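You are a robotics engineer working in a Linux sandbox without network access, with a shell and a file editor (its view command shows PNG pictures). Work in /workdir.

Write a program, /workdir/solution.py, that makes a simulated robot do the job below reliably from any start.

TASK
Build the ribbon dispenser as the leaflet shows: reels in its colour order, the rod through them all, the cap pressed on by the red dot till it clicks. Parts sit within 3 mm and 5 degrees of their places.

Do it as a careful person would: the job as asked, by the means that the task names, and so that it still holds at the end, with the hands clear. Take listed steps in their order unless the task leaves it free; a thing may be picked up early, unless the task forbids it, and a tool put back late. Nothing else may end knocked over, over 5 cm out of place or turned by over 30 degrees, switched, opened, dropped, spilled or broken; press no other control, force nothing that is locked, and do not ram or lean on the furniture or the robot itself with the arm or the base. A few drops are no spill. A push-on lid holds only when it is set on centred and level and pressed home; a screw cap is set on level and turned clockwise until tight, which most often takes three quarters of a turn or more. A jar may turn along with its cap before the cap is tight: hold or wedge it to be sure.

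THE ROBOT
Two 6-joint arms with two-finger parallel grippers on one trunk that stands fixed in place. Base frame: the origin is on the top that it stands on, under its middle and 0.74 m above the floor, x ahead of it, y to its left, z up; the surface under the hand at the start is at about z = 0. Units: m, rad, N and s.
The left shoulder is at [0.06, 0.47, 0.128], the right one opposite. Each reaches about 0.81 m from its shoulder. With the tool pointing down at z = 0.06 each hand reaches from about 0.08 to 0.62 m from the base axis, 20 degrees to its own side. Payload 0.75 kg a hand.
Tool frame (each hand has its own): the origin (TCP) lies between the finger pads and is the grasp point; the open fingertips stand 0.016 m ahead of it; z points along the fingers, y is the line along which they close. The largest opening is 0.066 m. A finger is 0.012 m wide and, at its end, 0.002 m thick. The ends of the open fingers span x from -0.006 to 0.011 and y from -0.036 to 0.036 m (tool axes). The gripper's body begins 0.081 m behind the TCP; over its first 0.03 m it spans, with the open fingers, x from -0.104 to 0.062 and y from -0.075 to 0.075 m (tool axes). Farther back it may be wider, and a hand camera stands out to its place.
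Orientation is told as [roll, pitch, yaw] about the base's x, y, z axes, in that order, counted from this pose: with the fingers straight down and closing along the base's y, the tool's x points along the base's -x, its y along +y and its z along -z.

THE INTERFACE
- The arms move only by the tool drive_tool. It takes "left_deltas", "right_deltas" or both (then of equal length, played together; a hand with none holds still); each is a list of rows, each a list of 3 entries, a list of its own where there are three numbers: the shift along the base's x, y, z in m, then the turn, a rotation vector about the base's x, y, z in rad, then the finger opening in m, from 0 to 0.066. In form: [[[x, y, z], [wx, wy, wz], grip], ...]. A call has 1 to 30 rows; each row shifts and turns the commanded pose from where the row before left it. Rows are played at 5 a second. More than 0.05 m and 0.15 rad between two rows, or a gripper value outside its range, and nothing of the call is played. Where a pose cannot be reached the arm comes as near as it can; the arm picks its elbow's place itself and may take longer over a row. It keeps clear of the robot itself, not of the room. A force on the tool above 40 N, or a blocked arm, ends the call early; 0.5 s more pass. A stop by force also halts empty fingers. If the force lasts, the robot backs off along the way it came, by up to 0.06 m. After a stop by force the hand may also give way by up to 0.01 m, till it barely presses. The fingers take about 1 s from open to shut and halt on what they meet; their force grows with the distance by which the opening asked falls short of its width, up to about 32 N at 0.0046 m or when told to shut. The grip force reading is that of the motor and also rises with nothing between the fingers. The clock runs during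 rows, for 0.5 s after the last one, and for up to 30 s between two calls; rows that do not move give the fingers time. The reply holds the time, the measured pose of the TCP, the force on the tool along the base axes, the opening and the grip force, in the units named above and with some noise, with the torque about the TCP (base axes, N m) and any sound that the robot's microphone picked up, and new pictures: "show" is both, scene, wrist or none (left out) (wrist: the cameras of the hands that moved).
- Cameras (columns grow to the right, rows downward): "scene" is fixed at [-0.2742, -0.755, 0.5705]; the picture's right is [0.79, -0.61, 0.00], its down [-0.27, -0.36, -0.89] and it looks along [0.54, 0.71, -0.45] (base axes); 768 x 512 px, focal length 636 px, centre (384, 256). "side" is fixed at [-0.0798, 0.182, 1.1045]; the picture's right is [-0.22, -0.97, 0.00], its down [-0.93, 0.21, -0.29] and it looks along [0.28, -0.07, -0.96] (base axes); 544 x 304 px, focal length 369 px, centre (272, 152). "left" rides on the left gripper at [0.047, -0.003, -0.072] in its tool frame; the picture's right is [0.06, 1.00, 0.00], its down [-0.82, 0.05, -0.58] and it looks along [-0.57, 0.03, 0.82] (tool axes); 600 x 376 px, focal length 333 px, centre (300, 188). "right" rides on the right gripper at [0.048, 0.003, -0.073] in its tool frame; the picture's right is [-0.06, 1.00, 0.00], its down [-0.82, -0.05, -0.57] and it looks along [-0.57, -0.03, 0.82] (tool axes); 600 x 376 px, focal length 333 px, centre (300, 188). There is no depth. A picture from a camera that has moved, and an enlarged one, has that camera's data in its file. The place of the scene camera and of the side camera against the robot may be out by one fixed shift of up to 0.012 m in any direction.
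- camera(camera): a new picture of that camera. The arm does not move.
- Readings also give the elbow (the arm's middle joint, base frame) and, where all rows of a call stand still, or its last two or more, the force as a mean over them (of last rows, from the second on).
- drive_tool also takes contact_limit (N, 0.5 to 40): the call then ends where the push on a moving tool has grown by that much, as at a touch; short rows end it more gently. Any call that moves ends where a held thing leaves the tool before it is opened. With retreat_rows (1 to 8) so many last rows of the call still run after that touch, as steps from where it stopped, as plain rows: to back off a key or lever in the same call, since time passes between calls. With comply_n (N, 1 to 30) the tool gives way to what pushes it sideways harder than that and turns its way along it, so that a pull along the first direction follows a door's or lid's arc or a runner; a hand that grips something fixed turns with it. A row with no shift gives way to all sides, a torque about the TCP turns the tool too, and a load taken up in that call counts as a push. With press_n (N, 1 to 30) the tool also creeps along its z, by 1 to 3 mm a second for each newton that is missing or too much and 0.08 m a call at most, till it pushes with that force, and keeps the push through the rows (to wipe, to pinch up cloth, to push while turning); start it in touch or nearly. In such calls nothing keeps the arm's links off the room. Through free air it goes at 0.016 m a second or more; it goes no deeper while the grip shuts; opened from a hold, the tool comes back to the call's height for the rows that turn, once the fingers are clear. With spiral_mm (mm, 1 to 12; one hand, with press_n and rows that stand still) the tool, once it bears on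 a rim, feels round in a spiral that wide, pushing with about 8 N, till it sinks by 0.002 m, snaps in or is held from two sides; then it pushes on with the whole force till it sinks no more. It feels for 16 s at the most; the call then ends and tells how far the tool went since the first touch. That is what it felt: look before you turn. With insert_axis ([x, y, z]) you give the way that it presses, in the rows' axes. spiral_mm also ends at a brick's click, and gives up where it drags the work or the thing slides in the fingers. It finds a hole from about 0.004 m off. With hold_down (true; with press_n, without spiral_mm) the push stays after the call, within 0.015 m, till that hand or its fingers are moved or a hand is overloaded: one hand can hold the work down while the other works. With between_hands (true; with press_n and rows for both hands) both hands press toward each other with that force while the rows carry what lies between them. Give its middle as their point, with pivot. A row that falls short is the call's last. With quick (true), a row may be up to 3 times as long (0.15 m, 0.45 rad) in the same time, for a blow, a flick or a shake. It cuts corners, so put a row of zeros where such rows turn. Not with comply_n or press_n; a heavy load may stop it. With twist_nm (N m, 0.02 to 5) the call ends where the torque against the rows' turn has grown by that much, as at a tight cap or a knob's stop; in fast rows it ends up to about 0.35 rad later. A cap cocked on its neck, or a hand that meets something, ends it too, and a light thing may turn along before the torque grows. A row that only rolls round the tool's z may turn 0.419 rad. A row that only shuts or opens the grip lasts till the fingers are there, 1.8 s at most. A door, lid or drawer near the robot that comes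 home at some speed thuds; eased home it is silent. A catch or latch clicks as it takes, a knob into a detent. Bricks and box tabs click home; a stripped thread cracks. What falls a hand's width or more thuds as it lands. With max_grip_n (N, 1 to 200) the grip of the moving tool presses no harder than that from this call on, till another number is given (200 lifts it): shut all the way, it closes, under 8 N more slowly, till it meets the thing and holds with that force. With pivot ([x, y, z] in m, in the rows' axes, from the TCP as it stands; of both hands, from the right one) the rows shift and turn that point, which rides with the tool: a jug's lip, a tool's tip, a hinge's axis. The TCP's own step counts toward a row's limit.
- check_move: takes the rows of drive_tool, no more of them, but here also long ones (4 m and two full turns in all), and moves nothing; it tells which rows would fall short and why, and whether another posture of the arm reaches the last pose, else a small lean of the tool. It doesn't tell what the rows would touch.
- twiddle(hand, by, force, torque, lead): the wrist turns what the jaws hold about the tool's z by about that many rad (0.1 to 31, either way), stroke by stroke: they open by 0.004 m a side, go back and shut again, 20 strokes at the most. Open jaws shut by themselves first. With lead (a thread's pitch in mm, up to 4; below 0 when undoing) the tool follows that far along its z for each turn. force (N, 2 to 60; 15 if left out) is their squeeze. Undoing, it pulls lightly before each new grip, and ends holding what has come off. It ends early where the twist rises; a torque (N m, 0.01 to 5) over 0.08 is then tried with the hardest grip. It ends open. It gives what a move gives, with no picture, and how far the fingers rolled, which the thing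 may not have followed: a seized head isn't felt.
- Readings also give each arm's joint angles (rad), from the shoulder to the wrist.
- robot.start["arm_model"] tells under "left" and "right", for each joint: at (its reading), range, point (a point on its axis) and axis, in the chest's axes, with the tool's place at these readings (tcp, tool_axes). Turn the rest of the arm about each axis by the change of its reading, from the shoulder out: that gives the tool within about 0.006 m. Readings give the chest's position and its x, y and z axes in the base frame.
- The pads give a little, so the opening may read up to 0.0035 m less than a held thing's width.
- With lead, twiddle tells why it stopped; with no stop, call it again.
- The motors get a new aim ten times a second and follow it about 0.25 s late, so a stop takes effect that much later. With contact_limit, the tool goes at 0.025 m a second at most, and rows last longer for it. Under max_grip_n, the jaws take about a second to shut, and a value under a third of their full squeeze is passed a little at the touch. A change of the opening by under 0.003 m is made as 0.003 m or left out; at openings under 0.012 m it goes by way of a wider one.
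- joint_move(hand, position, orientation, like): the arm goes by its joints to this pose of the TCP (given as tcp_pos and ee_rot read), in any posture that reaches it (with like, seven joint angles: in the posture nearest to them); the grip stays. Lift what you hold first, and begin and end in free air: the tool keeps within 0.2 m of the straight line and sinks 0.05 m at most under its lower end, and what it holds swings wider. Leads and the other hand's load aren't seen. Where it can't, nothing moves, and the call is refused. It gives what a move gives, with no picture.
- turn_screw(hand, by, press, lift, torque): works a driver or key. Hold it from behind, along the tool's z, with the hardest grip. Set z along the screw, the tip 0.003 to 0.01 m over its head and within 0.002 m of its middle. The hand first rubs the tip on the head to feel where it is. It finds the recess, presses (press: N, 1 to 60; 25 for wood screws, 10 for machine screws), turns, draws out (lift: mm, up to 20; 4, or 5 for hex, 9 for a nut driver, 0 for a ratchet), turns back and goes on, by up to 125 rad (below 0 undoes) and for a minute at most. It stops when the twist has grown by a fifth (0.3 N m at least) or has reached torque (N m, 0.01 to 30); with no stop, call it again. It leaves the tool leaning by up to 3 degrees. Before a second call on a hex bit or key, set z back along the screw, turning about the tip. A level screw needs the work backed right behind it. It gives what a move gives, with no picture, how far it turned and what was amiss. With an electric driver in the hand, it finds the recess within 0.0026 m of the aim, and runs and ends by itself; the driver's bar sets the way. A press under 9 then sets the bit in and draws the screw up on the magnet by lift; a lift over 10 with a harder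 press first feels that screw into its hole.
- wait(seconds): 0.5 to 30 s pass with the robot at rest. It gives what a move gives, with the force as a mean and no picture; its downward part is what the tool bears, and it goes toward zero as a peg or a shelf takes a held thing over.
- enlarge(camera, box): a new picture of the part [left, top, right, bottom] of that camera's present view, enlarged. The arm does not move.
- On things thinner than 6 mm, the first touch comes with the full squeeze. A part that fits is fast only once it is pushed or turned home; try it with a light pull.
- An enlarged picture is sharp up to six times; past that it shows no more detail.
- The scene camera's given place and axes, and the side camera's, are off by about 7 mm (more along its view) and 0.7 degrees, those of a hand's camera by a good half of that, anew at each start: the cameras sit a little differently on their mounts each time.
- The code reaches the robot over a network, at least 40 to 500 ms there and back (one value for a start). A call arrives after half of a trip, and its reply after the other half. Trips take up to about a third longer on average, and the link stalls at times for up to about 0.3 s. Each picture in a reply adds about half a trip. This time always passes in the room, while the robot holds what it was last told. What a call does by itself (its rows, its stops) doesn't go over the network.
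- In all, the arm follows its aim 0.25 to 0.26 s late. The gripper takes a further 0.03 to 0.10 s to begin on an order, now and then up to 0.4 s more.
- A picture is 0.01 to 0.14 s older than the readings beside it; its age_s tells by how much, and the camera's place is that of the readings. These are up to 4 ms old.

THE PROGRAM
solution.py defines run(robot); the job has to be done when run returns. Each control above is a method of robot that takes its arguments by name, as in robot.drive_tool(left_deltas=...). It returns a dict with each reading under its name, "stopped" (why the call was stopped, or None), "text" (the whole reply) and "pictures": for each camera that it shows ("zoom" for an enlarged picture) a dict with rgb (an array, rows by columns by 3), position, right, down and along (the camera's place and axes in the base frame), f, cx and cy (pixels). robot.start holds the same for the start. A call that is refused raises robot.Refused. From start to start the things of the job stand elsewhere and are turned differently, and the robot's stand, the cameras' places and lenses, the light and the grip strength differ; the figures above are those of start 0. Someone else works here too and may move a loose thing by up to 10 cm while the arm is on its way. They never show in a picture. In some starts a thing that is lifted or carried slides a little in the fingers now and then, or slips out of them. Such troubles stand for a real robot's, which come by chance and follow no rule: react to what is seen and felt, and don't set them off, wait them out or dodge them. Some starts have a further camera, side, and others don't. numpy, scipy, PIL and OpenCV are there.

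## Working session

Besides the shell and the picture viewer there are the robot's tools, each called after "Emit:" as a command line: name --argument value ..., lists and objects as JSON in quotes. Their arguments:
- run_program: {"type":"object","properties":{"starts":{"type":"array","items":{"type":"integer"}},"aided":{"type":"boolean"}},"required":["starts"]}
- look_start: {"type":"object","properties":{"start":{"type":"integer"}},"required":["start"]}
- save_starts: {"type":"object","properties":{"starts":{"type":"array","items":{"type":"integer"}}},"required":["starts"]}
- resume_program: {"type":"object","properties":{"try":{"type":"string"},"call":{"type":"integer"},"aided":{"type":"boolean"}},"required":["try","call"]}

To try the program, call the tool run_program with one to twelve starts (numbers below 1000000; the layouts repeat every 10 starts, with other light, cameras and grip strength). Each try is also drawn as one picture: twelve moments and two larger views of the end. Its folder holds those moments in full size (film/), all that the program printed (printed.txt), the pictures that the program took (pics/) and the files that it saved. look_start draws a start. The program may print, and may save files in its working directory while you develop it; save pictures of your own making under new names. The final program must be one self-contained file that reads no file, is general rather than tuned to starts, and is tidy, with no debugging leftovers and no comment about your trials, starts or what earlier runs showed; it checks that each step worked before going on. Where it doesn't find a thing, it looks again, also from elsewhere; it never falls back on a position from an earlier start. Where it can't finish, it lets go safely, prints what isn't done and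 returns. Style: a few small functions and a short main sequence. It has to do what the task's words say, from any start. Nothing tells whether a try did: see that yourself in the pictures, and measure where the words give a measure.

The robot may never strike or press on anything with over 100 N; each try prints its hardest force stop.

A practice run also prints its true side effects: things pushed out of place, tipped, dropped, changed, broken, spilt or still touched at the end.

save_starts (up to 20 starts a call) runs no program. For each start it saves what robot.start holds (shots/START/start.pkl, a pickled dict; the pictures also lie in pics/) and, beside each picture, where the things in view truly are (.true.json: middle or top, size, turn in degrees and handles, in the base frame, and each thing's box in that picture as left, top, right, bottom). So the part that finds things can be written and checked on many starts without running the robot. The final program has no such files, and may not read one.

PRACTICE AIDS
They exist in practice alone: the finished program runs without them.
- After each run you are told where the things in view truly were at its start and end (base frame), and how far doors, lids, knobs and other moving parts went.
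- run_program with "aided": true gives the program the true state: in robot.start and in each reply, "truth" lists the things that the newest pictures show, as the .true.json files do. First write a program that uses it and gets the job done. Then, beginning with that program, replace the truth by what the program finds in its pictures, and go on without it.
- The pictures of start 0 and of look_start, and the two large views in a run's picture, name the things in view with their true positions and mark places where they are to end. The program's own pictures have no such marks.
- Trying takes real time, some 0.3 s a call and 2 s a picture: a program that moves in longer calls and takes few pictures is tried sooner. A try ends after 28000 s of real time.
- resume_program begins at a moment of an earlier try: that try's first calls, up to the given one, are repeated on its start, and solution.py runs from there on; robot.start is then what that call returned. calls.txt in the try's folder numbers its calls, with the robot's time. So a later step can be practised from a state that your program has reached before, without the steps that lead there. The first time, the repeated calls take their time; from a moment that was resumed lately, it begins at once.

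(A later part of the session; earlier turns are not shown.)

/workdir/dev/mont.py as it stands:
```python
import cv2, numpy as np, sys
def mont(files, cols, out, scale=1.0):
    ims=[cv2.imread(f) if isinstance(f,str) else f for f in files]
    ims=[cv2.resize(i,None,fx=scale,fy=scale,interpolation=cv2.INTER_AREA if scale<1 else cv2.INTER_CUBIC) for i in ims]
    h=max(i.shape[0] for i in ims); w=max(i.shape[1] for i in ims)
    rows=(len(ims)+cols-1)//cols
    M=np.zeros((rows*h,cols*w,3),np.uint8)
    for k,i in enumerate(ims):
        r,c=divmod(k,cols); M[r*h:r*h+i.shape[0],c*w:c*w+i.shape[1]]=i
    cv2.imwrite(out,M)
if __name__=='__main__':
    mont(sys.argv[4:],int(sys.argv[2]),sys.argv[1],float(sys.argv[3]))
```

```bash
cd /workdir; cat src/g_job.py; cat dev/z_debug.py dev/common.py dev/show.py
```

```text
# ---------------------------------------------------------------- looking for things

MIDDLE, OUTER, INNER, NEAR = (180, 260, -10), (240, 380, -22), (240, 250, -22), (70, 270, -22)
LOOKOUTS = [MIDDLE, INNER, NEAR, OUTER, (290, 200, -12), (110, 160, -15)]


def lookout(arm, x, y, lean):
    """A pose high on the arm's own side, from which its camera looks down and toward the other side."""
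    side = 1 if arm.side == "left" else -1
    return tool_pose((x, side * y, 290), -90 * side, lean)


def park(arm):
    travel(arm, lookout(arm, 250, 440, 0))


def travel(arm, goal, height=135):
    """Go up, across and down to the goal."""
    start = arm.at
    over = [pose(Z * max(0, height - end[2, 3])) @ end for end in (start, goal)]
    arm.move(*over)
    arm.settle(goal, within=2.5)


def mount_camera(arm, view):
    """Find where the camera sits on the hand, from the open fingers in its picture."""
    shape, slack = finger_shape(arm.opening), (4, 4, 5, 0.4, 0.4, 0.4)
    fingers = max((fitted(view, shape, arm.at, (), slack, start=view.pose @ shift(*place) @ inv(view.pose) @ arm.at)
                   for place in itertools.product((-6, -2, 2, 6), (-6, -2, 2, 6), (-5, 5))), key=merit)
    note("mount", view, [fingers], ())
    if fingers.match > 0.85:
        arm.eye = inv(fingers.pose) @ view.pose
        view.pose = arm.at @ arm.eye
    return fingers.match > 0.85


def find_base(bench, arm):
    mounted = False
    for place in LOOKOUTS:
        travel(arm, lookout(arm, *place))
        view = arm.look()
        mounted = mounted or mount_camera(arm, view)
        covers = bench.covers(arm, but=[BASE])
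        base = search(view, BASE, "pale", pose(), covers, tilt=4)
        note("base", view, [base] if base else [], covers)
        if mounted and base and base.match > 0.85 and base.seen > 200:
            bench.learn(arm, base)
            for x, lean in ((170, 5), (110, 25)):
                travel(arm, bench.base @ hold_pose(arm, (x if arm is bench.right else -x, 10, 150), lean))
                bench.watch(arm, slack=5)
            return
    raise Trouble("the base is not found")


def hold_pose(arm, place, lean):
    """The tool on a part: the fingers close across the rod's line, and the camera is on the arm's own side."""
    return tool_pose(place, 180 if arm.side == "right" else 0, lean)


def upright(found):
    """A part that is the same both ways round, turned so that its x points to the robot's right."""
    return found @ turn(Z, 180) if found[1, 0] > 0 else found


def recognise(bench, arm, view, part):
    covers = bench.covers(arm, but=[part])
    if part in (bench.rod, bench.bar):
        shape, place = (ROD_REST, shift(-85.5, 0, 24)) if part is bench.rod else (BOARD, shift(65, 0, 24))
        rest = search(view, shape, "dark", pose(), covers)
        note("rest", view, [rest] if rest else [], covers)
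        if not rest or rest.match < 0.8:
            return None
        body = max((fitted(view, part.shape, rest.pose @ turn(Z, yaw) @ place, covers, (3, 2, 1, 1, 1, 2))
                    for yaw in ((0, 180) if part is bench.rod else (0,))), key=merit)
    else:
        body = search(view, part.shape, part.colour, shift(z=part.height), covers)
    note(part.name, view, [body] if body else [], covers)
    if body and body.match > 0.7 and body.seen > 25:
        return body.pose if part is bench.rod else upright(body.pose)
    return None


def find(bench, arm, parts, first):
    for place in sorted(LOOKOUTS, key=lambda place: place != first):
        travel(arm, lookout(arm, *place))
        view = arm.look()
        for part in parts:
            part.pose = recognise(bench, arm, view, part) if part.pose is None else part.pose
        if all(part.pose is not None for part in parts):
            return
    raise Trouble(f"the {next(part.name for part in parts if part.pose is None)} is not found")


# ---------------------------------------------------------------- handling

def choose_hold(bench, arm, part, place, leans):
    for lean in leans:
        hold = hold_pose(arm, place, lean)
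        pick, put = part.pose @ hold, bench.base @ part.seat @ hold
        if arm.reaches(pick @ shift(z=-60), shift(z=-8) @ pick @ shift(x=8), shift(z=60) @ put, put @ shift(x=-15)):
            say("lean", lean)
            return hold
    raise Trouble(f"the {part.name} is out of reach")


def pick(bench, arm, part, place, leans, width):
    arm.grip = OPEN
    hold = choose_hold(bench, arm, part, place, leans)
    for _ in range(4):
        before = part.pose
        travel(arm, part.pose @ hold @ shift(z=-60))
        view, covers = arm.look(), bench.covers(arm, but=[part])
        body = polished(view, fitted(view, part.shape, part.pose, covers, (5, 5, 3, 1, 1, 4), (16, 10, 5, 3)), covers)
        note("pick " + part.name, view, [body], covers)
        if body.match < 0.6:
            raise Trouble(f"the {part.name} is not where it was")
        part.pose = body.pose
        if np.all(np.less(gap(before, part.pose), (8, 5))):
            break
    arm.grip = min(OPEN, width + 20)
    arm.settle(part.pose @ hold @ shift(z=-40), within=1.5)
    arm.settle(part.pose @ hold, pace=12)
    arm.fingers(0)
    say("grip", arm.opening, arm.reply[arm.side + "_gripper_force"], tw(inv(part.pose @ hold) @ arm.at))
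    if not width - 7 < arm.opening < width + 3:
        raise Trouble(f"the {part.name} is not in the fingers")
    part.hand, part.in_hand = arm, inv(hold)
    arm.move(shift(z=25) @ arm.at, pace=8, free=False)


def aim_for(bench, part, offset):
    return bench.base @ pose(offset) @ part.seat @ inv(part.in_hand)


def off_seat(bench, part):
    return twist(inv(bench.base @ part.seat) @ bench.where(part)) / RADIANS


def line_up(bench, part, offset, within):
    """Bring the held part to this offset from its seat, and correct by what the camera sees."""
    for _ in range(3):
        part.hand.settle(aim_for(bench, part, offset), within=within, pace=12)
        bench.watch(part.hand)
        miss = off_seat(bench, part) - np.r_[offset, 0, 0, 0]
        say("line up", part.name, np.array(offset), miss, "in hand", tw(part.in_hand))
        if np.abs(miss).max() < 1.3 * within:
            return


def enter(bench, part, outward, mouth, depth, within):
    """Start the held part into its hole, whose mouth it meets this far out from its seat."""
    for _ in range(8):
        line_up(bench, part, (mouth + 2.5) * outward, within)
        part.hand.move(aim_for(bench, part, (mouth - depth) * outward), pace=3, free=False)
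        say("enter", part.name, off_seat(bench, part), part.hand.reply[part.hand.side + "_force"])
        bench.watch(part.hand)
        say("entered", part.name, off_seat(bench, part), "in hand", tw(part.in_hand))
        if off_seat(bench, part)[:3] @ outward < mouth - 2.5:
            return
        part.hand.move(pose(bench.base[:3, :3] @ outward * 4) @ part.hand.at, free=False)
    raise Trouble(f"the {part.name} does not go in")


def let_go(bench, part, opening=OPEN, back=60):
    arm = part.hand
    part.on_base, part.hand = inv(bench.base) @ bench.where(part), None
    arm.fingers(opening)
    arm.move(arm.at @ shift(z=-back), pace=15, free=False)
    arm.grip = OPEN
    arm.move(arm.at @ shift(z=-10))
    bench.watch(arm)
    say("placed", part.name, off_seat(bench, part))


# ---------------------------------------------------------------- the steps of the leaflet

def fit_cheek(bench, cheek):
    arm, outward = bench.right, np.sign(cheek.seat[0, 3])
    pick(bench, arm, cheek, (0, 0, -3), (20, 25, 30, 15, 35, 10, 0), 56)
    travel(arm, aim_for(bench, cheek, (2 * outward, 0, 35)))
    bench.watch(arm)
    line_up(bench, cheek, (outward, 0, 22), 2)
    enter(bench, cheek, Z, 10, 7, 0.7)
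    for _ in range(4):
        arm.move(aim_for(bench, cheek, (0, 0, -1.5)), pace=3, free=False)
        say("home", off_seat(bench, cheek), arm.reply["right_force"])
        if off_seat(bench, cheek)[2] < 0.8:
            break
    let_go(bench, cheek)


def set_reel(bench, reel):
    arm, inward = bench.left, -6 * np.sign(reel.seat[0, 3]) * (abs(reel.seat[0, 3]) > 40)
    pick(bench, arm, reel, (0, 0, 3), (20, 25, 15, 30, 10, 35, 0), 55)
    travel(arm, aim_for(bench, reel, (inward, 0, 70)))
    bench.watch(arm)
    line_up(bench, reel, (inward, 0, 14), 2)
    arm.settle(aim_for(bench, reel, (0, 0, 10)))
    arm.settle(aim_for(bench, reel, (0, 0, 1.5)), pace=5)
    arm.move(aim_for(bench, reel, (0, 0, -1)), free=False)
    say("down", off_seat(bench, reel))
    let_go(bench, reel)


def slide(bench, part, end):
    start = off_seat(bench, part)[0]
    for x in np.linspace(start, end, int(abs(end - start) / 15) + 2)[1:]:
        part.hand.move(aim_for(bench, part, x * X), pace=6)
        say("slide", x, off_seat(bench, part), part.hand.reply[part.hand.side + "_force"])
    bench.watch(part.hand)
    say("slid", off_seat(bench, part), "in hand", tw(part.in_hand))


def thread_rod(bench):
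    arm, rod = bench.left, bench.rod
    find(bench, arm, [rod], NEAR)
    pick(bench, arm, rod, (55, 0, 3), (15, 20, 10, 5, 0), 8)
    travel(arm, aim_for(bench, rod, (-205, 0, 0)), height=100)
    bench.watch(arm)
    enter(bench, rod, -X, 187, 8, 1)
    slide(bench, rod, -130)
    slide(bench, rod, -72)
    let_go(bench, rod, 30)
    hold = hold_pose(arm, (-15, 0, 0), 20)
    travel(arm, bench.where(rod) @ hold @ shift(z=-50), height=100)
    bench.watch(arm)
    say("rod", off_seat(bench, rod))
    arm.grip = 40
    arm.settle(bench.where(rod) @ hold, pace=12)
    bench.watch(arm)
    say("rod", off_seat(bench, rod))
    arm.fingers(0)
    rod.hand, rod.in_hand = arm, inv(arm.at) @ bench.where(rod)
    bench.watch(arm)
    say("rod", off_seat(bench, rod))
    slide(bench, rod, -33)
    enter(bench, rod, -X, 27, 8, 1)
    slide(bench, rod, -0.5)


def squeeze(bench, holds, stride):
    """Both hands bear toward each other by one more stride, and keep to the line of their holds."""
    plans = {}
    for (arm, hold), sense in zip(holds.items(), (1, -1)):
        axis, stray = np.r_[sense * bench.base[:3, 0], 0, 0, 0], way(arm.at, hold)
        step = stride * axis + 0.6 * (stray - (stray @ axis) * axis) + 0.3 * (stray @ axis) * axis * 0
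        plans[arm] = [arm.aim + np.linalg.solve(arm.chain(arm.joints)[1], step)] * 2
    return play(plans)


def press_cap(bench):
    arm, cap = bench.right, bench.cap
    find(bench, arm, [cap], NEAR)
    pick(bench, arm, cap, (17, 0, 10), (20, 15, 10, 5, 0, -5), 22)
    travel(arm, aim_for(bench, cap, (30, 0, 0)), height=110)
    bench.watch(arm)
    line_up(bench, cap, (17, 0, 0), 0.8)
    slide(bench, cap, 9)
    holds = {hand: hand.at for hand in (bench.left, bench.right)}
    for step in range(20):
        reply = squeeze(bench, holds, 1.5)
        say("press", off_seat(bench, bench.rod), off_seat(bench, cap), np.array(reply["left_force"]) @ bench.base[:3, :3], np.array(reply["right_force"]) @ bench.base[:3, :3])
        if "click" in reply["text"] or max(np.linalg.norm(reply["left_force"]), np.linalg.norm(reply["right_force"])) > 34:
            say(reply["text"])
            break
    play({hand: [hand.aim + share * (hand.joints - hand.aim) for share in (0.3, 0.6, 1, 1)] for hand in holds})
    bench.watch(arm)
    say("pressed", off_seat(bench, bench.rod), off_seat(bench, cap))
    let_go(bench, cap, 40)
    let_go(bench, bench.rod, 40)


def lay_bar(bench):
    arm, bar = bench.right, bench.bar
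    find(bench, arm, [bar], OUTER)
    pick(bench, arm, bar, (0, 0, 12.5), (5, 0, 10, -5), 18)
    travel(arm, aim_for(bench, bar, (0, -4, 45)))
    bench.watch(arm)
    enter(bench, bar, Z, 14, 7, 0.8)
    let_go(bench, bar, 21)


def run(robot):
    bench = Bench(robot)
    try:
        park(bench.right)
        find_base(bench, bench.left)
        park(bench.left)
        find_base(bench, bench.right)
        find(bench, bench.right, bench.cheeks, OUTER)
        first, second = sorted((cheek.pose for cheek in bench.cheeks), key=lambda at: at[1, 3])
        bench.cheeks[0].pose, bench.cheeks[1].pose = first, second
        for cheek in bench.cheeks:
            fit_cheek(bench, cheek)
        park(bench.right)
        find(bench, bench.left, bench.reels, OUTER)
        for reel in bench.reels[::-1]:
            set_reel(bench, reel)
        thread_rod(bench)
        press_cap(bench)
        park(bench.left)
        lay_bar(bench)
        park(bench.right)
    except Trouble as trouble:
        print("Not done:", trouble)


import pickle as _pickle, time as _time
np.set_printoptions(precision=2, suppress=True, linewidth=200)
_S = dict(n=0, calls=0, t=0, moves=[])
def tw(T): return twist(T) / RADIANS
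def say(*a): print(f"[c{_S['calls']} t{_S['t']:.0f}]", *[round(float(x), 2) if isinstance(x, float) else x for x in a], flush=True)
def _name(shape):
    return next((k for k, v in globals().items() if v is shape and k.isupper()), None)
def _pack(b, bodies):
    d = dict(b.__dict__); d['shape'] = _name(b.shape) or b.shape; d['carrier'] = bodies.index(b.carrier) if b.carrier in bodies else None
    if not isinstance(d['shape'], str): d['shape'] = dict(b.shape.__dict__)
    return d
def note(label, view, bodies, covers):
    _S['n'] += 1; bodies = list(bodies)
    say(f"#{_S['n']}", label, [f"{_name(b.shape)} {b.match:.2f}/{b.seen:.0f}" + (f" {tw(inv(b.guess) @ b.pose).round(1)}" if i == 0 or b.carrier is None else "") for i, b in enumerate(bodies)])
    _pickle.dump(dict(label=label, jpg=cv2.imencode('.png', view.rgb)[1], f=view.f, centre=view.centre, pose=view.pose, bodies=[_pack(b, bodies) for b in bodies], covers=[_pack(b, []) for b in covers], truth=_S.get('truth')), open(f"n{_S['n']:03d}.pkl", 'wb'))
class _Spy:
    def __init__(self, robot): self._r = robot; self.start = robot.start; self.Refused = robot.Refused
    def __getattr__(self, name):
        f = getattr(self._r, name)
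        def call(**kw):
            r = f(**kw); _S['calls'] += 1; _S['t'] = r.get('time_s', _S['t'])
            if r.get('truth'): _S['truth'] = r['truth']
            extra = {k: v for k, v in r.items() if not k.startswith(('left_', 'right_', 'chest', 'left joints', 'right joints')) and k not in ('text', 'pictures', 'truth', 'time_s') and v}
            if extra and name != 'check_move': say('  <<', name, extra)
            return r
        return call
_move = Arm.move
def _logged(self, *goals, **kw):
    q0, band = self.joints, self.band
    _move(self, *goals, **kw)
    _S['moves'].append(dict(side=self.side, call=_S['calls'], q0=q0, q=self.joints, goal=goals[-1], at=self.at, band=band, kw=kw, aim=self.aim, err=self.errors, force=self.reply[self.side + '_force']))
Arm.move = _logged
_run = run
def run(robot):
    try: _run(_Spy(robot))
    finally: _pickle.dump(_S['moves'], open('moves.pkl', 'wb'))
import sys,pickle,glob,os
sys.path.insert(0,'/workdir/dev')
from mont import mont
for _f in sorted(glob.glob('/workdir/src/[a-y]_*.py')): exec(compile(open(_f).read(),_f,'exec'),globals())
np.set_printoptions(precision=2,suppress=True,linewidth=190)
def load(f): return pickle.load(open(f,'rb'))
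def note(*a): pass
say=print
def campose(p):
    R=np.c_[p['right'],p['down'],p['along']]; u,_,v=np.linalg.svd(R); return pose(np.array(p['position'])*1e3,u@v)
def tw(T): return twist(T)/RADIANS
def overlay(view,bodies,covers=(),scale=1,label=''):
    im=cv2.resize(np.ascontiguousarray(view.rgb[...,::-1]),None,fx=scale,fy=scale,interpolation=cv2.INTER_CUBIC)
    for b in bodies:
        t=Trace(view,b,[*bodies,*covers],3)
        if not len(t.points): continue
        m,w=t.misses(1.0)
        for p,ww in zip(t.pixels,w):
            q=((p+0.5)*scale-0.5)*16
            cv2.circle(im,(int(q[0]),int(q[1])),8,(0,255,0) if ww>0.15 else (255,0,255),-1,cv2.LINE_AA,4)
    cv2.putText(im,label,(3,14),0,0.5,(0,255,255),1)
    return im
def unpack(d):
    b=Body(None,None); b.__dict__.update(d)
    if isinstance(d['shape'],str): b.name=d['shape']; b.shape=globals()[d['shape']]
    else: b.name='?'; b.shape=Shape(); b.shape.__dict__.update(d['shape'])
    return b
def rundir(r): return r if os.path.isdir(r) else sorted(glob.glob(f'/workdir/runs/{r}*'))[-1]
def getnote(run,n):
    d=load(f'{rundir(run)}/n{int(n):03d}.pkl')
    v=View(dict(rgb=cv2.imdecode(d['jpg'],1),f=d['f'],cx=d['centre'][0]+.5,cy=d['centre'][1]+.5),d['pose'])
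    B=[unpack(b) for b in d['bodies']]
    for b in B: b.carrier=None if b.carrier is None else B[b.carrier]
    return v,B,[unpack(b) for b in d['covers']],d
"""show.py run cols scale n n n-n ...   (suffix r: raw picture)"""
from common import *
run,cols,scale=sys.argv[1],int(sys.argv[2]),float(sys.argv[3]); ims=[]
for a in sys.argv[4:]:
    r=run
    if ':' in a: r,a=a.split(':')
    raw=a.endswith('r'); a=a.rstrip('r'); lo,hi=(a.split('-')*2)[:2]
    for n in range(int(lo),int(hi)+1):
        if not os.path.exists(f'{rundir(r)}/n{n:03d}.pkl'): continue
        v,B,C,d=getnote(r,n); ims.append(overlay(v,[] if raw else B,C,max(scale,1),f"{r if r!=run else ''} {n} {d['label']} "+' '.join(f'{b.match:.2f}' for b in B)))
mont(ims,cols,'/workdir/dev/m1.png',min(scale,1))
```

```bash
cd /workdir; cat runs/013_start1/printed.txt | cut -c1-260 | tail -90; ls runs/013_start1 | head -20
```

```text
[c85 t146] placed cheek [-0.56  0.54 -0.75 -0.01 -0.07 -0.21]
[c91 t158] #23 red reel ['REEL 0.98/130 [  1.6  -1.8   1.2  -0.2   0.9 -17.4]']
[c91 t158] #24 yellow reel ['REEL 0.96/126 [ 6.7  0.1  1.2 -0.1  0.4 21.5]']
[c91 t158] #25 green reel ['REEL 0.99/130 [-3.   1.4  1.2 -0.1 -1.2 12.2]']
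[c91 t158] #26 blue reel ['REEL 0.97/128 [  1.5  -0.1   0.8   0.3   0.8 -17.5]']
[c92 t158] lean 20
[c95 t166] #27 pick blue reel ['REEL 0.96/372 [-3.7  1.2 -0.  -0.   0.7 -0.6]']
[c103 t180] grip 54.2 23.9 [ 0.51 -0.66  0.51  0.04  0.01 -0.17]
[c111 t196] #28 watch ['BASE 0.97/143 [-0.2 -1.4  0.3 -0.2  0.  -0.3]', 'CHEEK 0.00/0', 'CHEEK 0.93/20', 'REEL 0.95/409 [-0.5  0.   0.9 -0.7 -0.6 -0.4]']
[c115 t202] #29 watch ['BASE 0.92/184 [-0.4  1.1  0.9  0.1  0.8 -0.3]', 'CHEEK 0.00/0', 'CHEEK 0.00/0', 'REEL 0.94/407 [-0.   0.  -0.  -0.4  0.1  0.1]']
[c115 t202] line up blue reel [-6.  0. 14.] [ 0.12 -1.39  1.62 -0.44 -1.09  0.27] in hand [   1.18    0.05    1.85    0.27 -160.59   -1.58]
[c122 t213] down [ 1.11  0.53 -0.1   0.13 -0.21  0.1 ]
[c126 t219] #30 watch ['BASE 0.99/179 [ 0.7 -0.5 -0.4  0.1 -0.4  0. ]', 'CHEEK 0.00/0', 'CHEEK 0.96/71', 'REEL 0.93/369']
[c126 t219] placed blue reel [ 0.98  0.4  -0.18  0.07 -0.42  0.24]
[c127 t219] lean 20
[c131 t227] #31 pick green reel ['REEL 0.95/365 [-5.7  1.6 -1.2 -0.1  1.4  0.1]']
[c134 t233] grip 54.2 23.6 [-0.31 -0.99 -0.39 -0.09 -0.23 -0.09]
[c140 t245] #32 watch ['BASE 0.94/173 [-0.4 -0.1 -0.2  0.2 -0.1  0.2]', 'CHEEK 0.00/0', 'CHEEK 0.00/0', 'REEL 0.92/16', 'REEL 0.94/408 [ 0.2  0.   0.3 -0.6 -0.1 -0.4]']
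[c143 t249] #33 watch ['BASE 0.90/119 [-1.2  0.5 -0.2 -0.2  0.3 -0. ]', 'CHEEK 0.00/0', 'CHEEK 0.94/30', 'REEL 0.92/32', 'REEL 0.95/407 [ 0.   0.  -0.  -0.4  0.   0. ]']
[c143 t249] line up green reel [-0.  0. 14.] [-0.23 -0.89 -0.97 -0.08 -0.17  0.31] in hand [   0.73    0.02    2.67    0.32 -160.08   -1.4 ]
[c150 t261] down [ 0.23  0.61  0.04  0.17 -0.17 -0.1 ]
[c154 t267] #34 watch ['BASE 0.96/152 [ 1.1 -0.7 -0.2 -0.1 -0.3  0. ]', 'CHEEK 0.00/0', 'CHEEK 0.98/39', 'REEL 0.97/325', 'REEL 0.98/204']
[c154 t267] placed green reel [-0.92  0.22  0.11  0.17 -0.13  0.24]
[c155 t267] lean 20
[c162 t281] #35 pick yellow reel ['REEL 0.95/372 [-2.5 -0.1  0.  -0.1 -0.1  0. ]']
[c165 t286] grip 54.2 23.9 [ 0.09 -0.66 -0.13  0.1   0.1  -0.05]
[c170 t297] #36 watch ['BASE 0.94/135 [-0.7 -0.3  0.6 -0.2 -0.3  0.5]', 'CHEEK 0.00/0', 'CHEEK 0.00/0', 'REEL 1.00/10', 'REEL 0.00/0', 'REEL 0.92/418 [-0.7 -0.1 -0.2 -0.2 -0.   0.8]']
[c172 t300] #37 watch ['BASE 0.90/132 [ 0.6  1.2 -0.4  0.1  0.3 -0.4]', 'CHEEK 0.00/0', 'CHEEK 0.98/37', 'REEL 1.00/16', 'REEL 0.99/163', 'REEL 0.94/418 [-0.  -0.   0.   0.1 -0.   0. ]']
[c172 t300] line up yellow reel [ 0.  0. 14.] [-2.09 -1.57 -0.11  0.14 -0.37  0.63] in hand [   1.79   -0.11    2.75   -1.12 -160.06    0.01]
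[c177 t308] down [ 0.57  0.24 -0.37 -0.01  0.01 -0.06]
[c181 t314] #38 watch ['BASE 0.99/134 [ 0.2 -1.  -0.1  0.1 -0.1 -0. ]', 'CHEEK 0.00/0', 'CHEEK 0.96/44', 'REEL 0.97/321', 'REEL 0.97/200', 'REEL 1.00/156']
[c181 t314] placed yellow reel [ 0.19  0.21  0.15 -0.26 -0.14  0.01]
[c182 t314] lean 20
[c185 t320] #39 pick red reel ['REEL 0.96/371 [-4.9 -1.2 -1.1 -0.2  0.8 -0.5]']
[c189 t328] grip 54.2 24.3 [-0.3  -1.04  0.1   0.18 -0.26  0.25]
[c193 t336] #40 watch ['BASE 0.85/115 [-0.   0.1  0.3 -0.5  0.1  0. ]', 'CHEEK 0.00/0', 'CHEEK 0.00/0', 'REEL 0.99/41', 'REEL 0.00/0', 'REEL 0.00/0', 'REEL 0.94/406 [-0.2  0.   0.5 -0.6 -0.  -0.3]']
[c197 t342] #41 watch ['BASE 0.98/96 [-1.2  1.   0.1  0.6 -0.   0.1]', 'CHEEK 0.70/106', 'CHEEK 0.97/31', 'REEL 0.00/0', 'REEL 1.00/114', 'REEL 0.98/152', 'REEL 0.94/305 [ 0.1  0.  -0.  -0.4 -0.  -0. ]']
[c197 t342] line up red reel [ 6.  0. 14.] [ 1.82 -0.78  1.4  -1.2  -0.18 -0.04] in hand [   0.96    0.02    2.34    0.15 -160.05   -1.54]
[c202 t350] down [-0.44  0.34 -0.64  0.04 -0.14 -0.17]
[c206 t356] #42 watch ['BASE 0.93/163 [ 0.9 -0.7 -0.  -0.2 -0.3  0. ]', 'CHEEK 0.99/98', 'CHEEK 0.96/35', 'REEL 0.96/229', 'REEL 0.98/205', 'REEL 1.00/160', 'REEL 1.00/135']
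[c206 t356] placed red reel [ 0.27  0.22 -0.3  -0.09 -0.4  -0.  ]
[c211 t366] #43 rest ['ROD_REST 0.95/140 [ 0.4  0.3  1.2 -1.6  0.4 -1.9]']
[c211 t366] #44 rod ['ROD 0.95/129 [ 0.7 -1.4 -0.8 -0.1  0.7 -0. ]']
[c212 t366] lean 15
[c221 t382] #45 pick rod ['ROD 1.00/125 [-0.3  2.3  1.2  0.   0.5  0.2]']
[c227 t393] grip 6.8 23.9 [ 0.07 -0.09  0.13 -0.1  -0.04 -0.19]
[c231 t400] #46 watch ['BASE 1.00/11 [ 0.1  1.1  0.3 -0.1 -0.2  0. ]', 'CHEEK 0.98/33', 'CHEEK 0.00/0', 'REEL 1.00/3', 'REEL 0.00/0', 'REEL 0.00/0', 'REEL 0.00/0', 'ROD 0.92/108 [-0.4  0.1 -2.  -0.  -1.2 -0.2]']
[c235 t406] #47 watch ['BASE 1.00/10 [ 0.4  0.3 -0.4 -0.1 -0.1  0.1]', 'CHEEK 0.97/36', 'CHEEK 0.00/0', 'REEL 1.00/4', 'REEL 0.00/0', 'REEL 0.00/0', 'REEL 0.00/0', 'ROD 0.94/104 [-0.4  0.1 -0.8  0.  -0.4 -0. ]']
[c235 t406] line up rod [-189.5   -0.    -0. ] [-0.15  0.61 -0.41 -0.03 -0.47 -0.12] in hand [  55.4     0.21   -8.81    0.34 -166.66   -0.04]
[c236 t408] enter rod [-179.61    0.62   -0.21    0.12    0.08   -0.07] [1.0, 0.3, -1.6]
[c237 t408] #48 watch ['BASE 0.97/8 [ 0.  -0.  -0.  -0.1 -0.  -0.1]', 'CHEEK 0.99/36', 'CHEEK 0.00/0', 'REEL 0.66/1', 'REEL 0.00/0', 'REEL 0.00/0', 'REEL 0.00/0', 'ROD 0.89/98 [-0.   0.1 -1.  -0.  -1.1 -0.1]']
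[c237 t408] entered rod [-179.68    0.01   -1.19    0.16   -1.04   -0.02] in hand [  55.64    0.29   -7.82    0.46 -167.78   -0.1 ]
[c238 t410] slide -167.26 [-168.07    1.52   -1.45    0.06    0.13   -0.03] [-1.7, 5.6, -2.5]
[c239 t412] slide -154.84 [-154.8    -0.29   -0.33    0.11    0.32    0.1 ] [-1.4, 3.3, -3.8]
[c240 t414] slide -142.42 [-142.28   -0.05   -0.46   -0.15    0.09    0.09] [-1.2, 0.6, -1.4]
[c241 t417] slide -130.0 [-130.72    0.04   -0.87    0.18    0.      0.11] [0.5, 0.4, -1.0]
[c242 t417] #49 watch ['BASE 0.94/2 [-0.5 -0.6  0.5 -0.  -0.2 -0.6]', 'CHEEK 0.95/44', 'CHEEK 0.00/0', 'REEL 0.97/30', 'REEL 1.00/2', 'REEL 0.00/0', 'REEL 0.00/0', 'ROD 0.70/80 [-0.   0.2 -1.  -0.  -1.5 -0.3]']
[c242 t417] slid [-130.24   -1.33   -1.77    0.16   -1.37    0.43] in hand [  55.86    0.53   -6.85    0.84 -169.3    -0.19]
[c243 t420] slide -115.68 [-115.43   -0.05   -0.54    0.14   -0.1     0.04] [-0.9, 0.8, -1.1]
[c244 t423] slide -101.12 [-101.15    0.58   -0.51   -0.08    0.01   -0.01] [0.0, 2.5, -2.3]
[c245 t425] slide -86.56 [-87.37  -0.14  -0.52  -0.34   0.01  -0.01] [-2.9, 9.2, -2.5]
[c246 t427] slide -72.0 [-71.    -0.03  -0.03   0.1   -0.13  -0.09] [-1.6, 2.2, -0.1]
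[c247 t427] #50 watch ['BASE 0.85/88 [-0.3  0.5 -0.9 -0.1  0.6  0.7]', 'CHEEK 1.00/24', 'CHEEK 0.00/0', 'REEL 1.00/70', 'REEL 1.00/69', 'REEL 0.87/12', 'REEL 0.00/0', 'ROD 0.92/49 [ 0.   0.9 -0.1 -0.   4.4 -1.1]']
[c247 t427] slid [-77.36   2.18  -9.95   0.37 -10.33  -1.82] in hand [  63.84    1.42    0.99    2.55 -178.91   -0.05]
[c251 t434] #51 watch ['BASE 0.96/238 [ 0.2 -0.8  0.2 -0.  -0.2 -0. ]', 'CHEEK 0.97/122', 'CHEEK 0.97/41', 'REEL 0.99/190', 'REEL 1.00/178', 'REEL 0.58/148', 'REEL 0.99/126', 'ROD 0.89/54']
[c251 t434] placed rod [-77.37   1.15 -10.36   0.27 -10.04  -0.77]
[c254 t439] #52 watch ['BASE 0.96/147 [-0.1  0.2 -0.4  0.1  0.1 -0. ]', 'CHEEK 1.00/90', 'CHEEK 1.00/27', 'REEL 1.00/78', 'REEL 0.96/103', 'REEL 0.62/73', 'REEL 0.94/31', 'ROD 0.44/158']
[c254 t439] rod [-77.37   1.15 -10.36   0.27 -10.04  -0.77]
[c256 t442] #53 watch ['BASE 0.93/65 [-0.9  0.2  0.2  0.   0.2 -0. ]', 'CHEEK 0.96/83', 'CHEEK 0.00/0', 'REEL 1.00/10', 'REEL 0.00/0', 'REEL 0.00/0', 'REEL 0.00/0', 'ROD 0.30/154']
[c256 t442] rod [-77.37   1.15 -10.36   0.27 -10.04  -0.77]
[c258 t444] #54 watch ['BASE 0.88/1 [-1.   0.2  0.2 -0.1 -0.   0.3]', 'CHEEK 0.98/63', 'CHEEK 0.00/0', 'REEL 0.00/0', 'REEL 0.00/0', 'REEL 0.00/0', 'REEL 0.00/0', 'ROD 0.90/107 [ 1.7 -0.9 -1.9  0.   5.9  1.2]']
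[c258 t444] rod [-68.86   0.54  -5.51   0.32  -4.09   0.14]
[c259 t448] slide -56.91 [-58.38  -0.13  -0.71  -0.17   0.31  -0.01] [-1.1, 1.9, -1.7]
[c260 t450] slide -44.95 [-44.34  -0.19  -0.36  -0.12  -0.05   0.08] [1.0, -3.3, -0.3]
[c261 t452] slide -33.0 [-33.53   0.01  -0.95  -0.18   0.09  -0.07] [-0.5, -0.2, -3.1]
[c262 t452] #55 watch ['BASE 0.00/0 [ 1.5  0.1 -0.5 -0.   0.1  0.2]', 'CHEEK 1.00/70', 'CHEEK 1.00/3', 'REEL 1.00/23', 'REEL 0.99/87', 'REEL 0.99/12', 'REEL 1.00/16', 'ROD 0.90/97 [-0.2 -0.   0.2  0.  -0.4 -0.1]']
[c262 t452] slid [-33.72  -0.01  -0.72  -0.18  -0.31  -0.13] in hand [ -24.1     0.3     3.53   -1.24 -154.38    0.28]
[c265 t456] #56 watch ['BASE 0.00/0 [ 1.  -0.1 -1.1  0.   0.2 -0.1]', 'CHEEK 1.00/67', 'CHEEK 0.00/0', 'REEL 1.00/18', 'REEL 0.98/100', 'REEL 0.00/0', 'REEL 1.00/16', 'ROD 0.86/95 [ 0.  -0.  -0.  -0.   0.1 -0. ]']
[c265 t456] line up rod [-29.5  -0.   -0. ] [ 0.28  0.24 -0.86  0.11  0.28 -0.12] in hand [ -24.1     0.28    3.57   -1.19 -154.3     0.24]
[c266 t461] enter rod [-18.48   0.87  -0.53   0.05   0.07  -0.04] [0.9, -1.4, 0.0]
[c267 t461] #57 watch ['BASE 0.91/15 [ 0.2 -0.1 -0.7 -0.2  0.7  0.1]', 'CHEEK 0.92/52', 'CHEEK 0.00/0', 'REEL 0.96/43', 'REEL 0.98/92', 'REEL 0.00/0', 'REEL 1.00/18', 'ROD 0.85/94 [ 0.  -0.   0.1  0.  -0.3 -0.1]']
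[c267 t461] entered rod [-19.2    1.09  -1.     0.22  -0.9   -0.24] in hand [ -24.15    0.26    3.51   -1.11 -154.57    0.24]
[c268 t465] slide -9.85 [-9.35  0.73 -0.74  0.14  0.02  0.03] [1.4, -1.8, 0.3]
[c269 t467] slide -0.5 [-0.85 -0.78 -0.45  0.02 -0.14 -0.04] [-0.2, -0.9, -0.3]
[c270 t467] #58 watch ['BASE 0.92/54 [ 1.2  1.2 -0.2  0.8 -0.5 -0. ]', 'CHEEK 0.97/45', 'CHEEK 1.00/8', 'REEL 0.99/48', 'REEL 0.98/106', 'REEL 1.00/10', 'REEL 1.00/21', 'ROD 0.93/95 [-0.1 -0.   0.3  0.  -0.7 -0. ]']
[c270 t467] slid [-1.67 -1.3   0.65 -0.79 -0.34  0.  ] in hand [ -24.19    0.25    3.24   -1.09 -155.27    0.3 ]
[c273 t473] #59 cap ['CAP 0.91/36 [ 1.6  2.6 -8.2  0.   1.8 -4.3]']
[c274 t473] lean 20
[c278 t480] #60 pick cap ['CAP 0.57/82 [-8.4  4.7  1.9 -0.   0.5  0.4]']
Not done: the cap is not where it was
calls.txt
film
film.png
moves.pkl
n001.pkl
n002.pkl
n003.pkl
n004.pkl
n005.pkl
n006.pkl
n007.pkl
n008.pkl
n009.pkl
n010.pkl
n011.pkl
n012.pkl
n013.pkl
n014.pkl
n015.pkl
n016.pkl
```

```bash
cd /workdir; cat runs/013_start4/printed.txt | cut -c1-260 | tail -40; cd dev; python3 show.py 013_start1 2 2 58-61
```

```text
[c43 t96] #13 watch ['BASE 0.93/151 [ 3.2 -2.3  4.3 -0.8 -0.3  0.1]', 'CHEEK 0.84/224 [ 2.9  0.1  2.1  0.3 -0.6 -0.1]']
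[c45 t100] #14 watch ['BASE 0.96/171 [ 0.2  0.4  0.4  0.3 -0.2 -0.1]', 'CHEEK 0.87/224 [-0.1 -0.  -0.1 -0.2 -0.2  0. ]']
[c45 t100] line up cheek [-1.  0. 22.] [ 0.29  0.25 -1.77 -0.41 -0.31 -0.09] in hand [   0.98   -0.05   -5.63 -176.93   -0.15   32.57]
[c48 t106] #15 watch ['BASE 0.96/197 [-0.2 -0.4 -0.  -0.1  0.   0.1]', 'CHEEK 0.85/218 [ 0.1 -0.   0.1 -0.  -0.1 -0.1]']
[c48 t106] line up cheek [ 0.   0.  12.5] [ 0.09  0.6   0.08 -0.1  -0.02 -0.2 ] in hand [   1.03   -0.02   -5.71 -176.94   -0.26   32.7 ]
[c49 t110] enter cheek [ 1.79 -0.42  2.6  -0.15 -0.01 -0.11] [-3.4, -7.6, -1.6]
[c50 t110] #16 watch ['BASE 0.90/218 [ 1.8 -0.2  0.4 -0.  -0.5  0. ]', 'CHEEK 0.87/180 [-0.   0.   0.1  0.4  0.6  0.4]']
[c50 t110] entered cheek [ 0.43 -0.12  2.89  0.29  1.02  0.28] in hand [   1.     -0.03   -5.76 -176.75    0.54   31.77]
[c51 t114] home [ 0.16  0.03  0.55  0.17  0.19 -0.12] [-0.6, -0.7, -0.8]
[c55 t120] #17 watch ['BASE 0.92/160 [-0.6  0.1 -0.3  0.   0.4 -0. ]', 'CHEEK 0.90/142']
[c55 t120] placed cheek [ 0.5   0.25 -0.25 -0.23  0.63 -0.68]
[c56 t120] lean 20
[c60 t130] #18 pick cheek ['CHEEK 0.78/177 [-3.   2.7  1.4 -0.   1.  -0.3]']
[c64 t138] grip 55.1 28.8 [-1.12  0.57 -0.63  0.06 -0.22 -0.16]
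[c68 t146] #19 watch ['BASE 0.94/166 [-0.   0.5  0.1  0.1  0.3 -0.2]', 'CHEEK 0.95/75', 'CHEEK 0.81/220 [ 5.1 -0.1  2.2  0.6  2.2 -0.6]']
[c71 t152] #20 watch ['BASE 0.94/206 [-0.1  0.   0.3  0.2  0.1 -0. ]', 'CHEEK 0.97/89', 'CHEEK 0.74/221 [ 0.2 -0.1  0.  -0.3  0.5 -1.2]']
[c71 t152] line up cheek [ 1.  0. 22.] [ 0.49 -0.18 -0.46 -0.55  0.36 -1.03] in hand [   3.17    0.16    2.25 -177.42   -2.62   26.92]
[c78 t165] #21 watch ['BASE 0.94/232 [-0.5  0.1  0.2  0.   0.   0.2]', 'CHEEK 0.97/94', 'CHEEK 0.78/220 [ 0.1  0.1 -0.   0.1 -0.4  1.1]']
[c78 t165] line up cheek [ 0.   0.  12.5] [ 0.02 -0.38  0.18  0.14 -0.31  0.7 ] in hand [   3.23    0.07    2.26 -177.45   -0.95   27.5 ]
[c79 t170] enter cheek [ 0.63 -0.54  2.83 -0.    0.12 -0.22] [1.2, 2.9, -2.0]
[c80 t170] #22 watch ['BASE 0.80/329 [ 0.3 -0.3 -0.1 -0.1  0.1 -0.1]', 'CHEEK 0.97/98', 'CHEEK 0.78/186 [ 0.  -0.   0.1  0.3  1.4 -0.1]']
[c80 t170] entered cheek [ 0.3  -0.18  3.18  0.34  1.46 -0.17] in hand [   3.22    0.08    2.15 -177.47   -0.95   25.27]
[c81 t174] home [-0.38 -1.05  0.01 -0.01  0.33 -0.4 ] [1.6, 2.5, 1.0]
[c85 t180] #23 watch ['BASE 0.94/422 [-0.1 -0.8 -0.  -0.3  0.1 -0.2]', 'CHEEK 0.98/76', 'CHEEK 0.77/124']
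[c85 t180] placed cheek [ 0.02  0.03 -0.35 -0.32  0.02 -0.3 ]
[c91 t194] #24 red reel ['REEL 1.00/125 [ 1.3 -0.5 -1.6 -0.  -0.5  5.3]']
[c91 t194] #25 yellow reel ['REEL 0.95/91 [-1.   0.8  4.4 -0.  -0.2  4.8]']
[c91 t194] #26 green reel ['REEL 0.98/116 [-0.2 -0.1 -2.   0.  -0.6  5. ]']
[c91 t194] #27 blue reel ['REEL 0.98/124 [  3.9   3.   -0.8  -0.2   0.3 -14.7]']
[c92 t194] lean 20
[c96 t205] #28 pick blue reel ['REEL 0.96/353 [-1.   0.4 -0.7 -0.2  0.3 -0.8]']
[c99 t212] grip 53.9 29.0 [ 0.63 -0.18  0.2  -0.13  0.37 -0.07]
[c104 t223] #29 watch ['BASE 0.95/201 [ 3.   1.4  2.5  0.1 -0.2 -0.4]', 'CHEEK 0.00/0', 'CHEEK 1.00/38', 'REEL 0.97/429 [-1.3 -0.   2.4 -0.6 -0.8 -0.3]']
[c106 t229] #30 watch ['BASE 0.94/212 [ 0.4  0.3  0.3  0.2 -0.4  0.4]', 'CHEEK 0.00/0', 'CHEEK 0.00/0', 'REEL 0.97/429 [-0.1  0.   0.   0.   0.1  0. ]']
[c106 t229] line up blue reel [-6.  0. 14.] [-0.03  0.96  0.3  -0.09  0.33 -0.16] in hand [   1.42   -0.03    3.41    0.32 -174.69   -0.86]
[c123 t262] down [ 1.57  0.76  1.13  0.02 -0.68  0.17]
[c127 t268] #31 watch ['BASE 0.84/258 [-0.  -0.3  1.8  0.1  0.1 -0.1]', 'CHEEK 0.00/0', 'CHEEK 0.71/92', 'REEL 0.29/338']
[c127 t268] placed blue reel [ 1.57  0.76  1.13  0.02 -0.68  0.17]
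[c128 t268] lean 20
Not done: the left arm does not reach far enough
```

View /workdir/dev/m1.png

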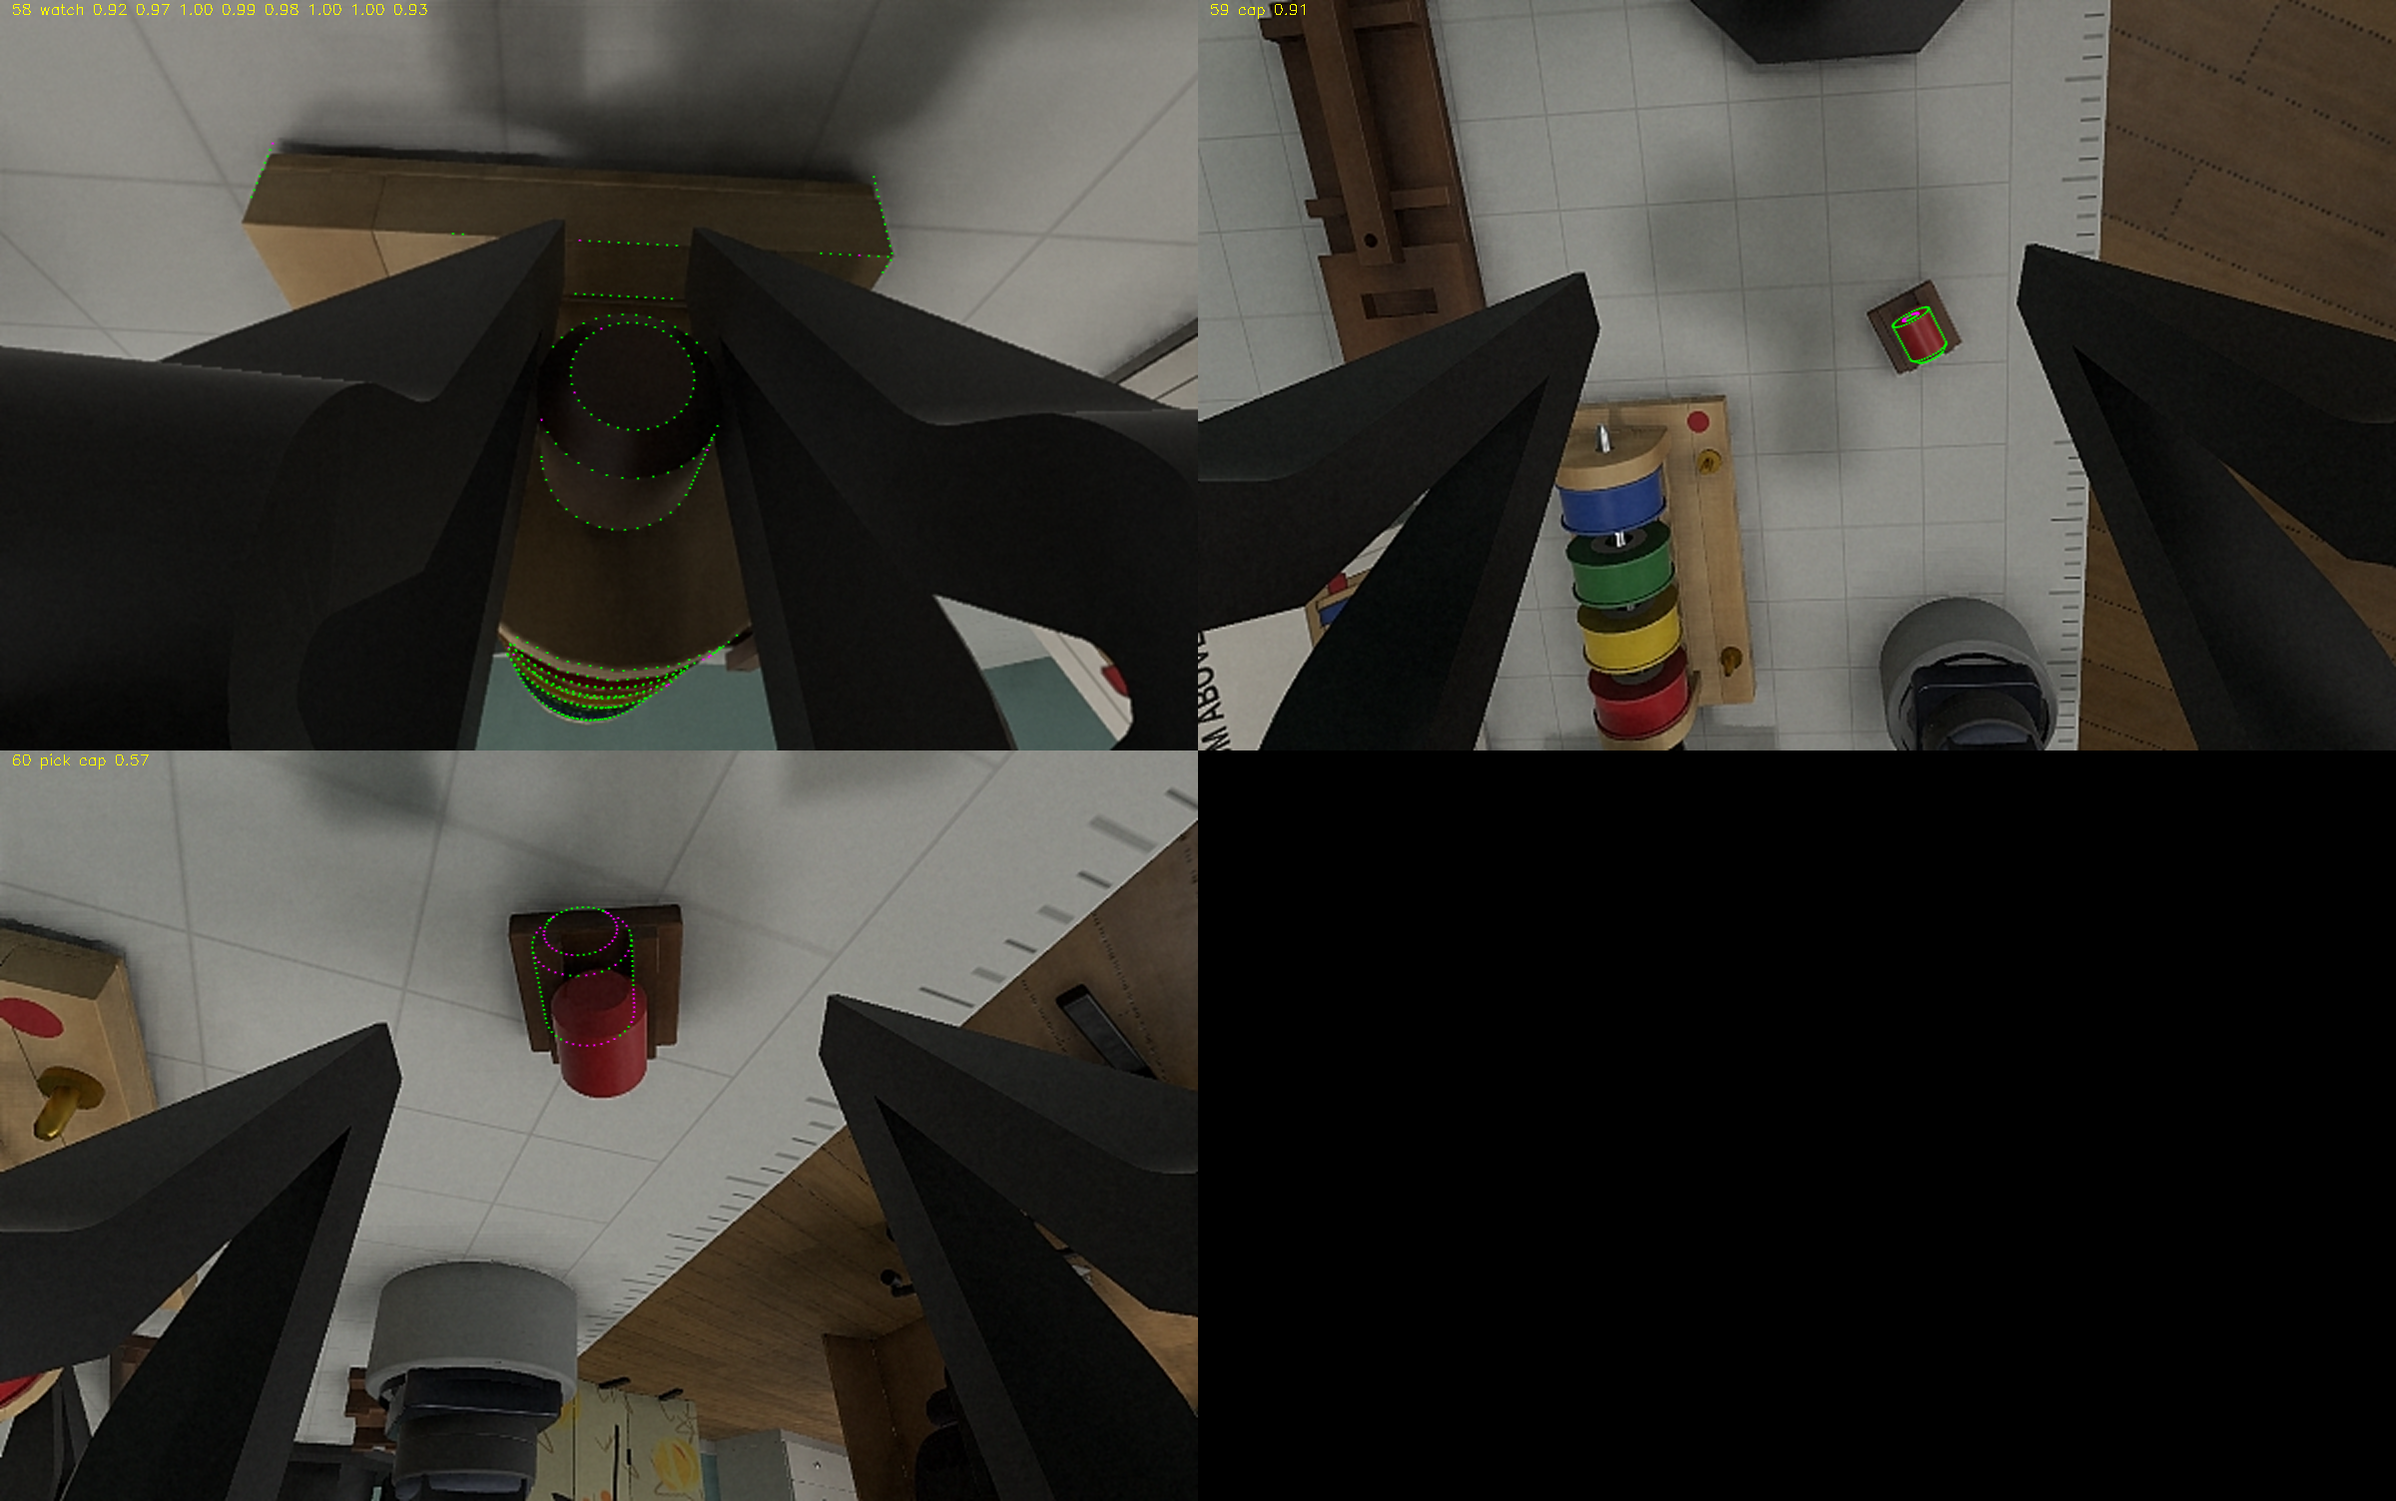

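```bash
cd /workdir/dev; python3 show.py 013_start1 3 1.3 45-53
```

```text
(no output)
```

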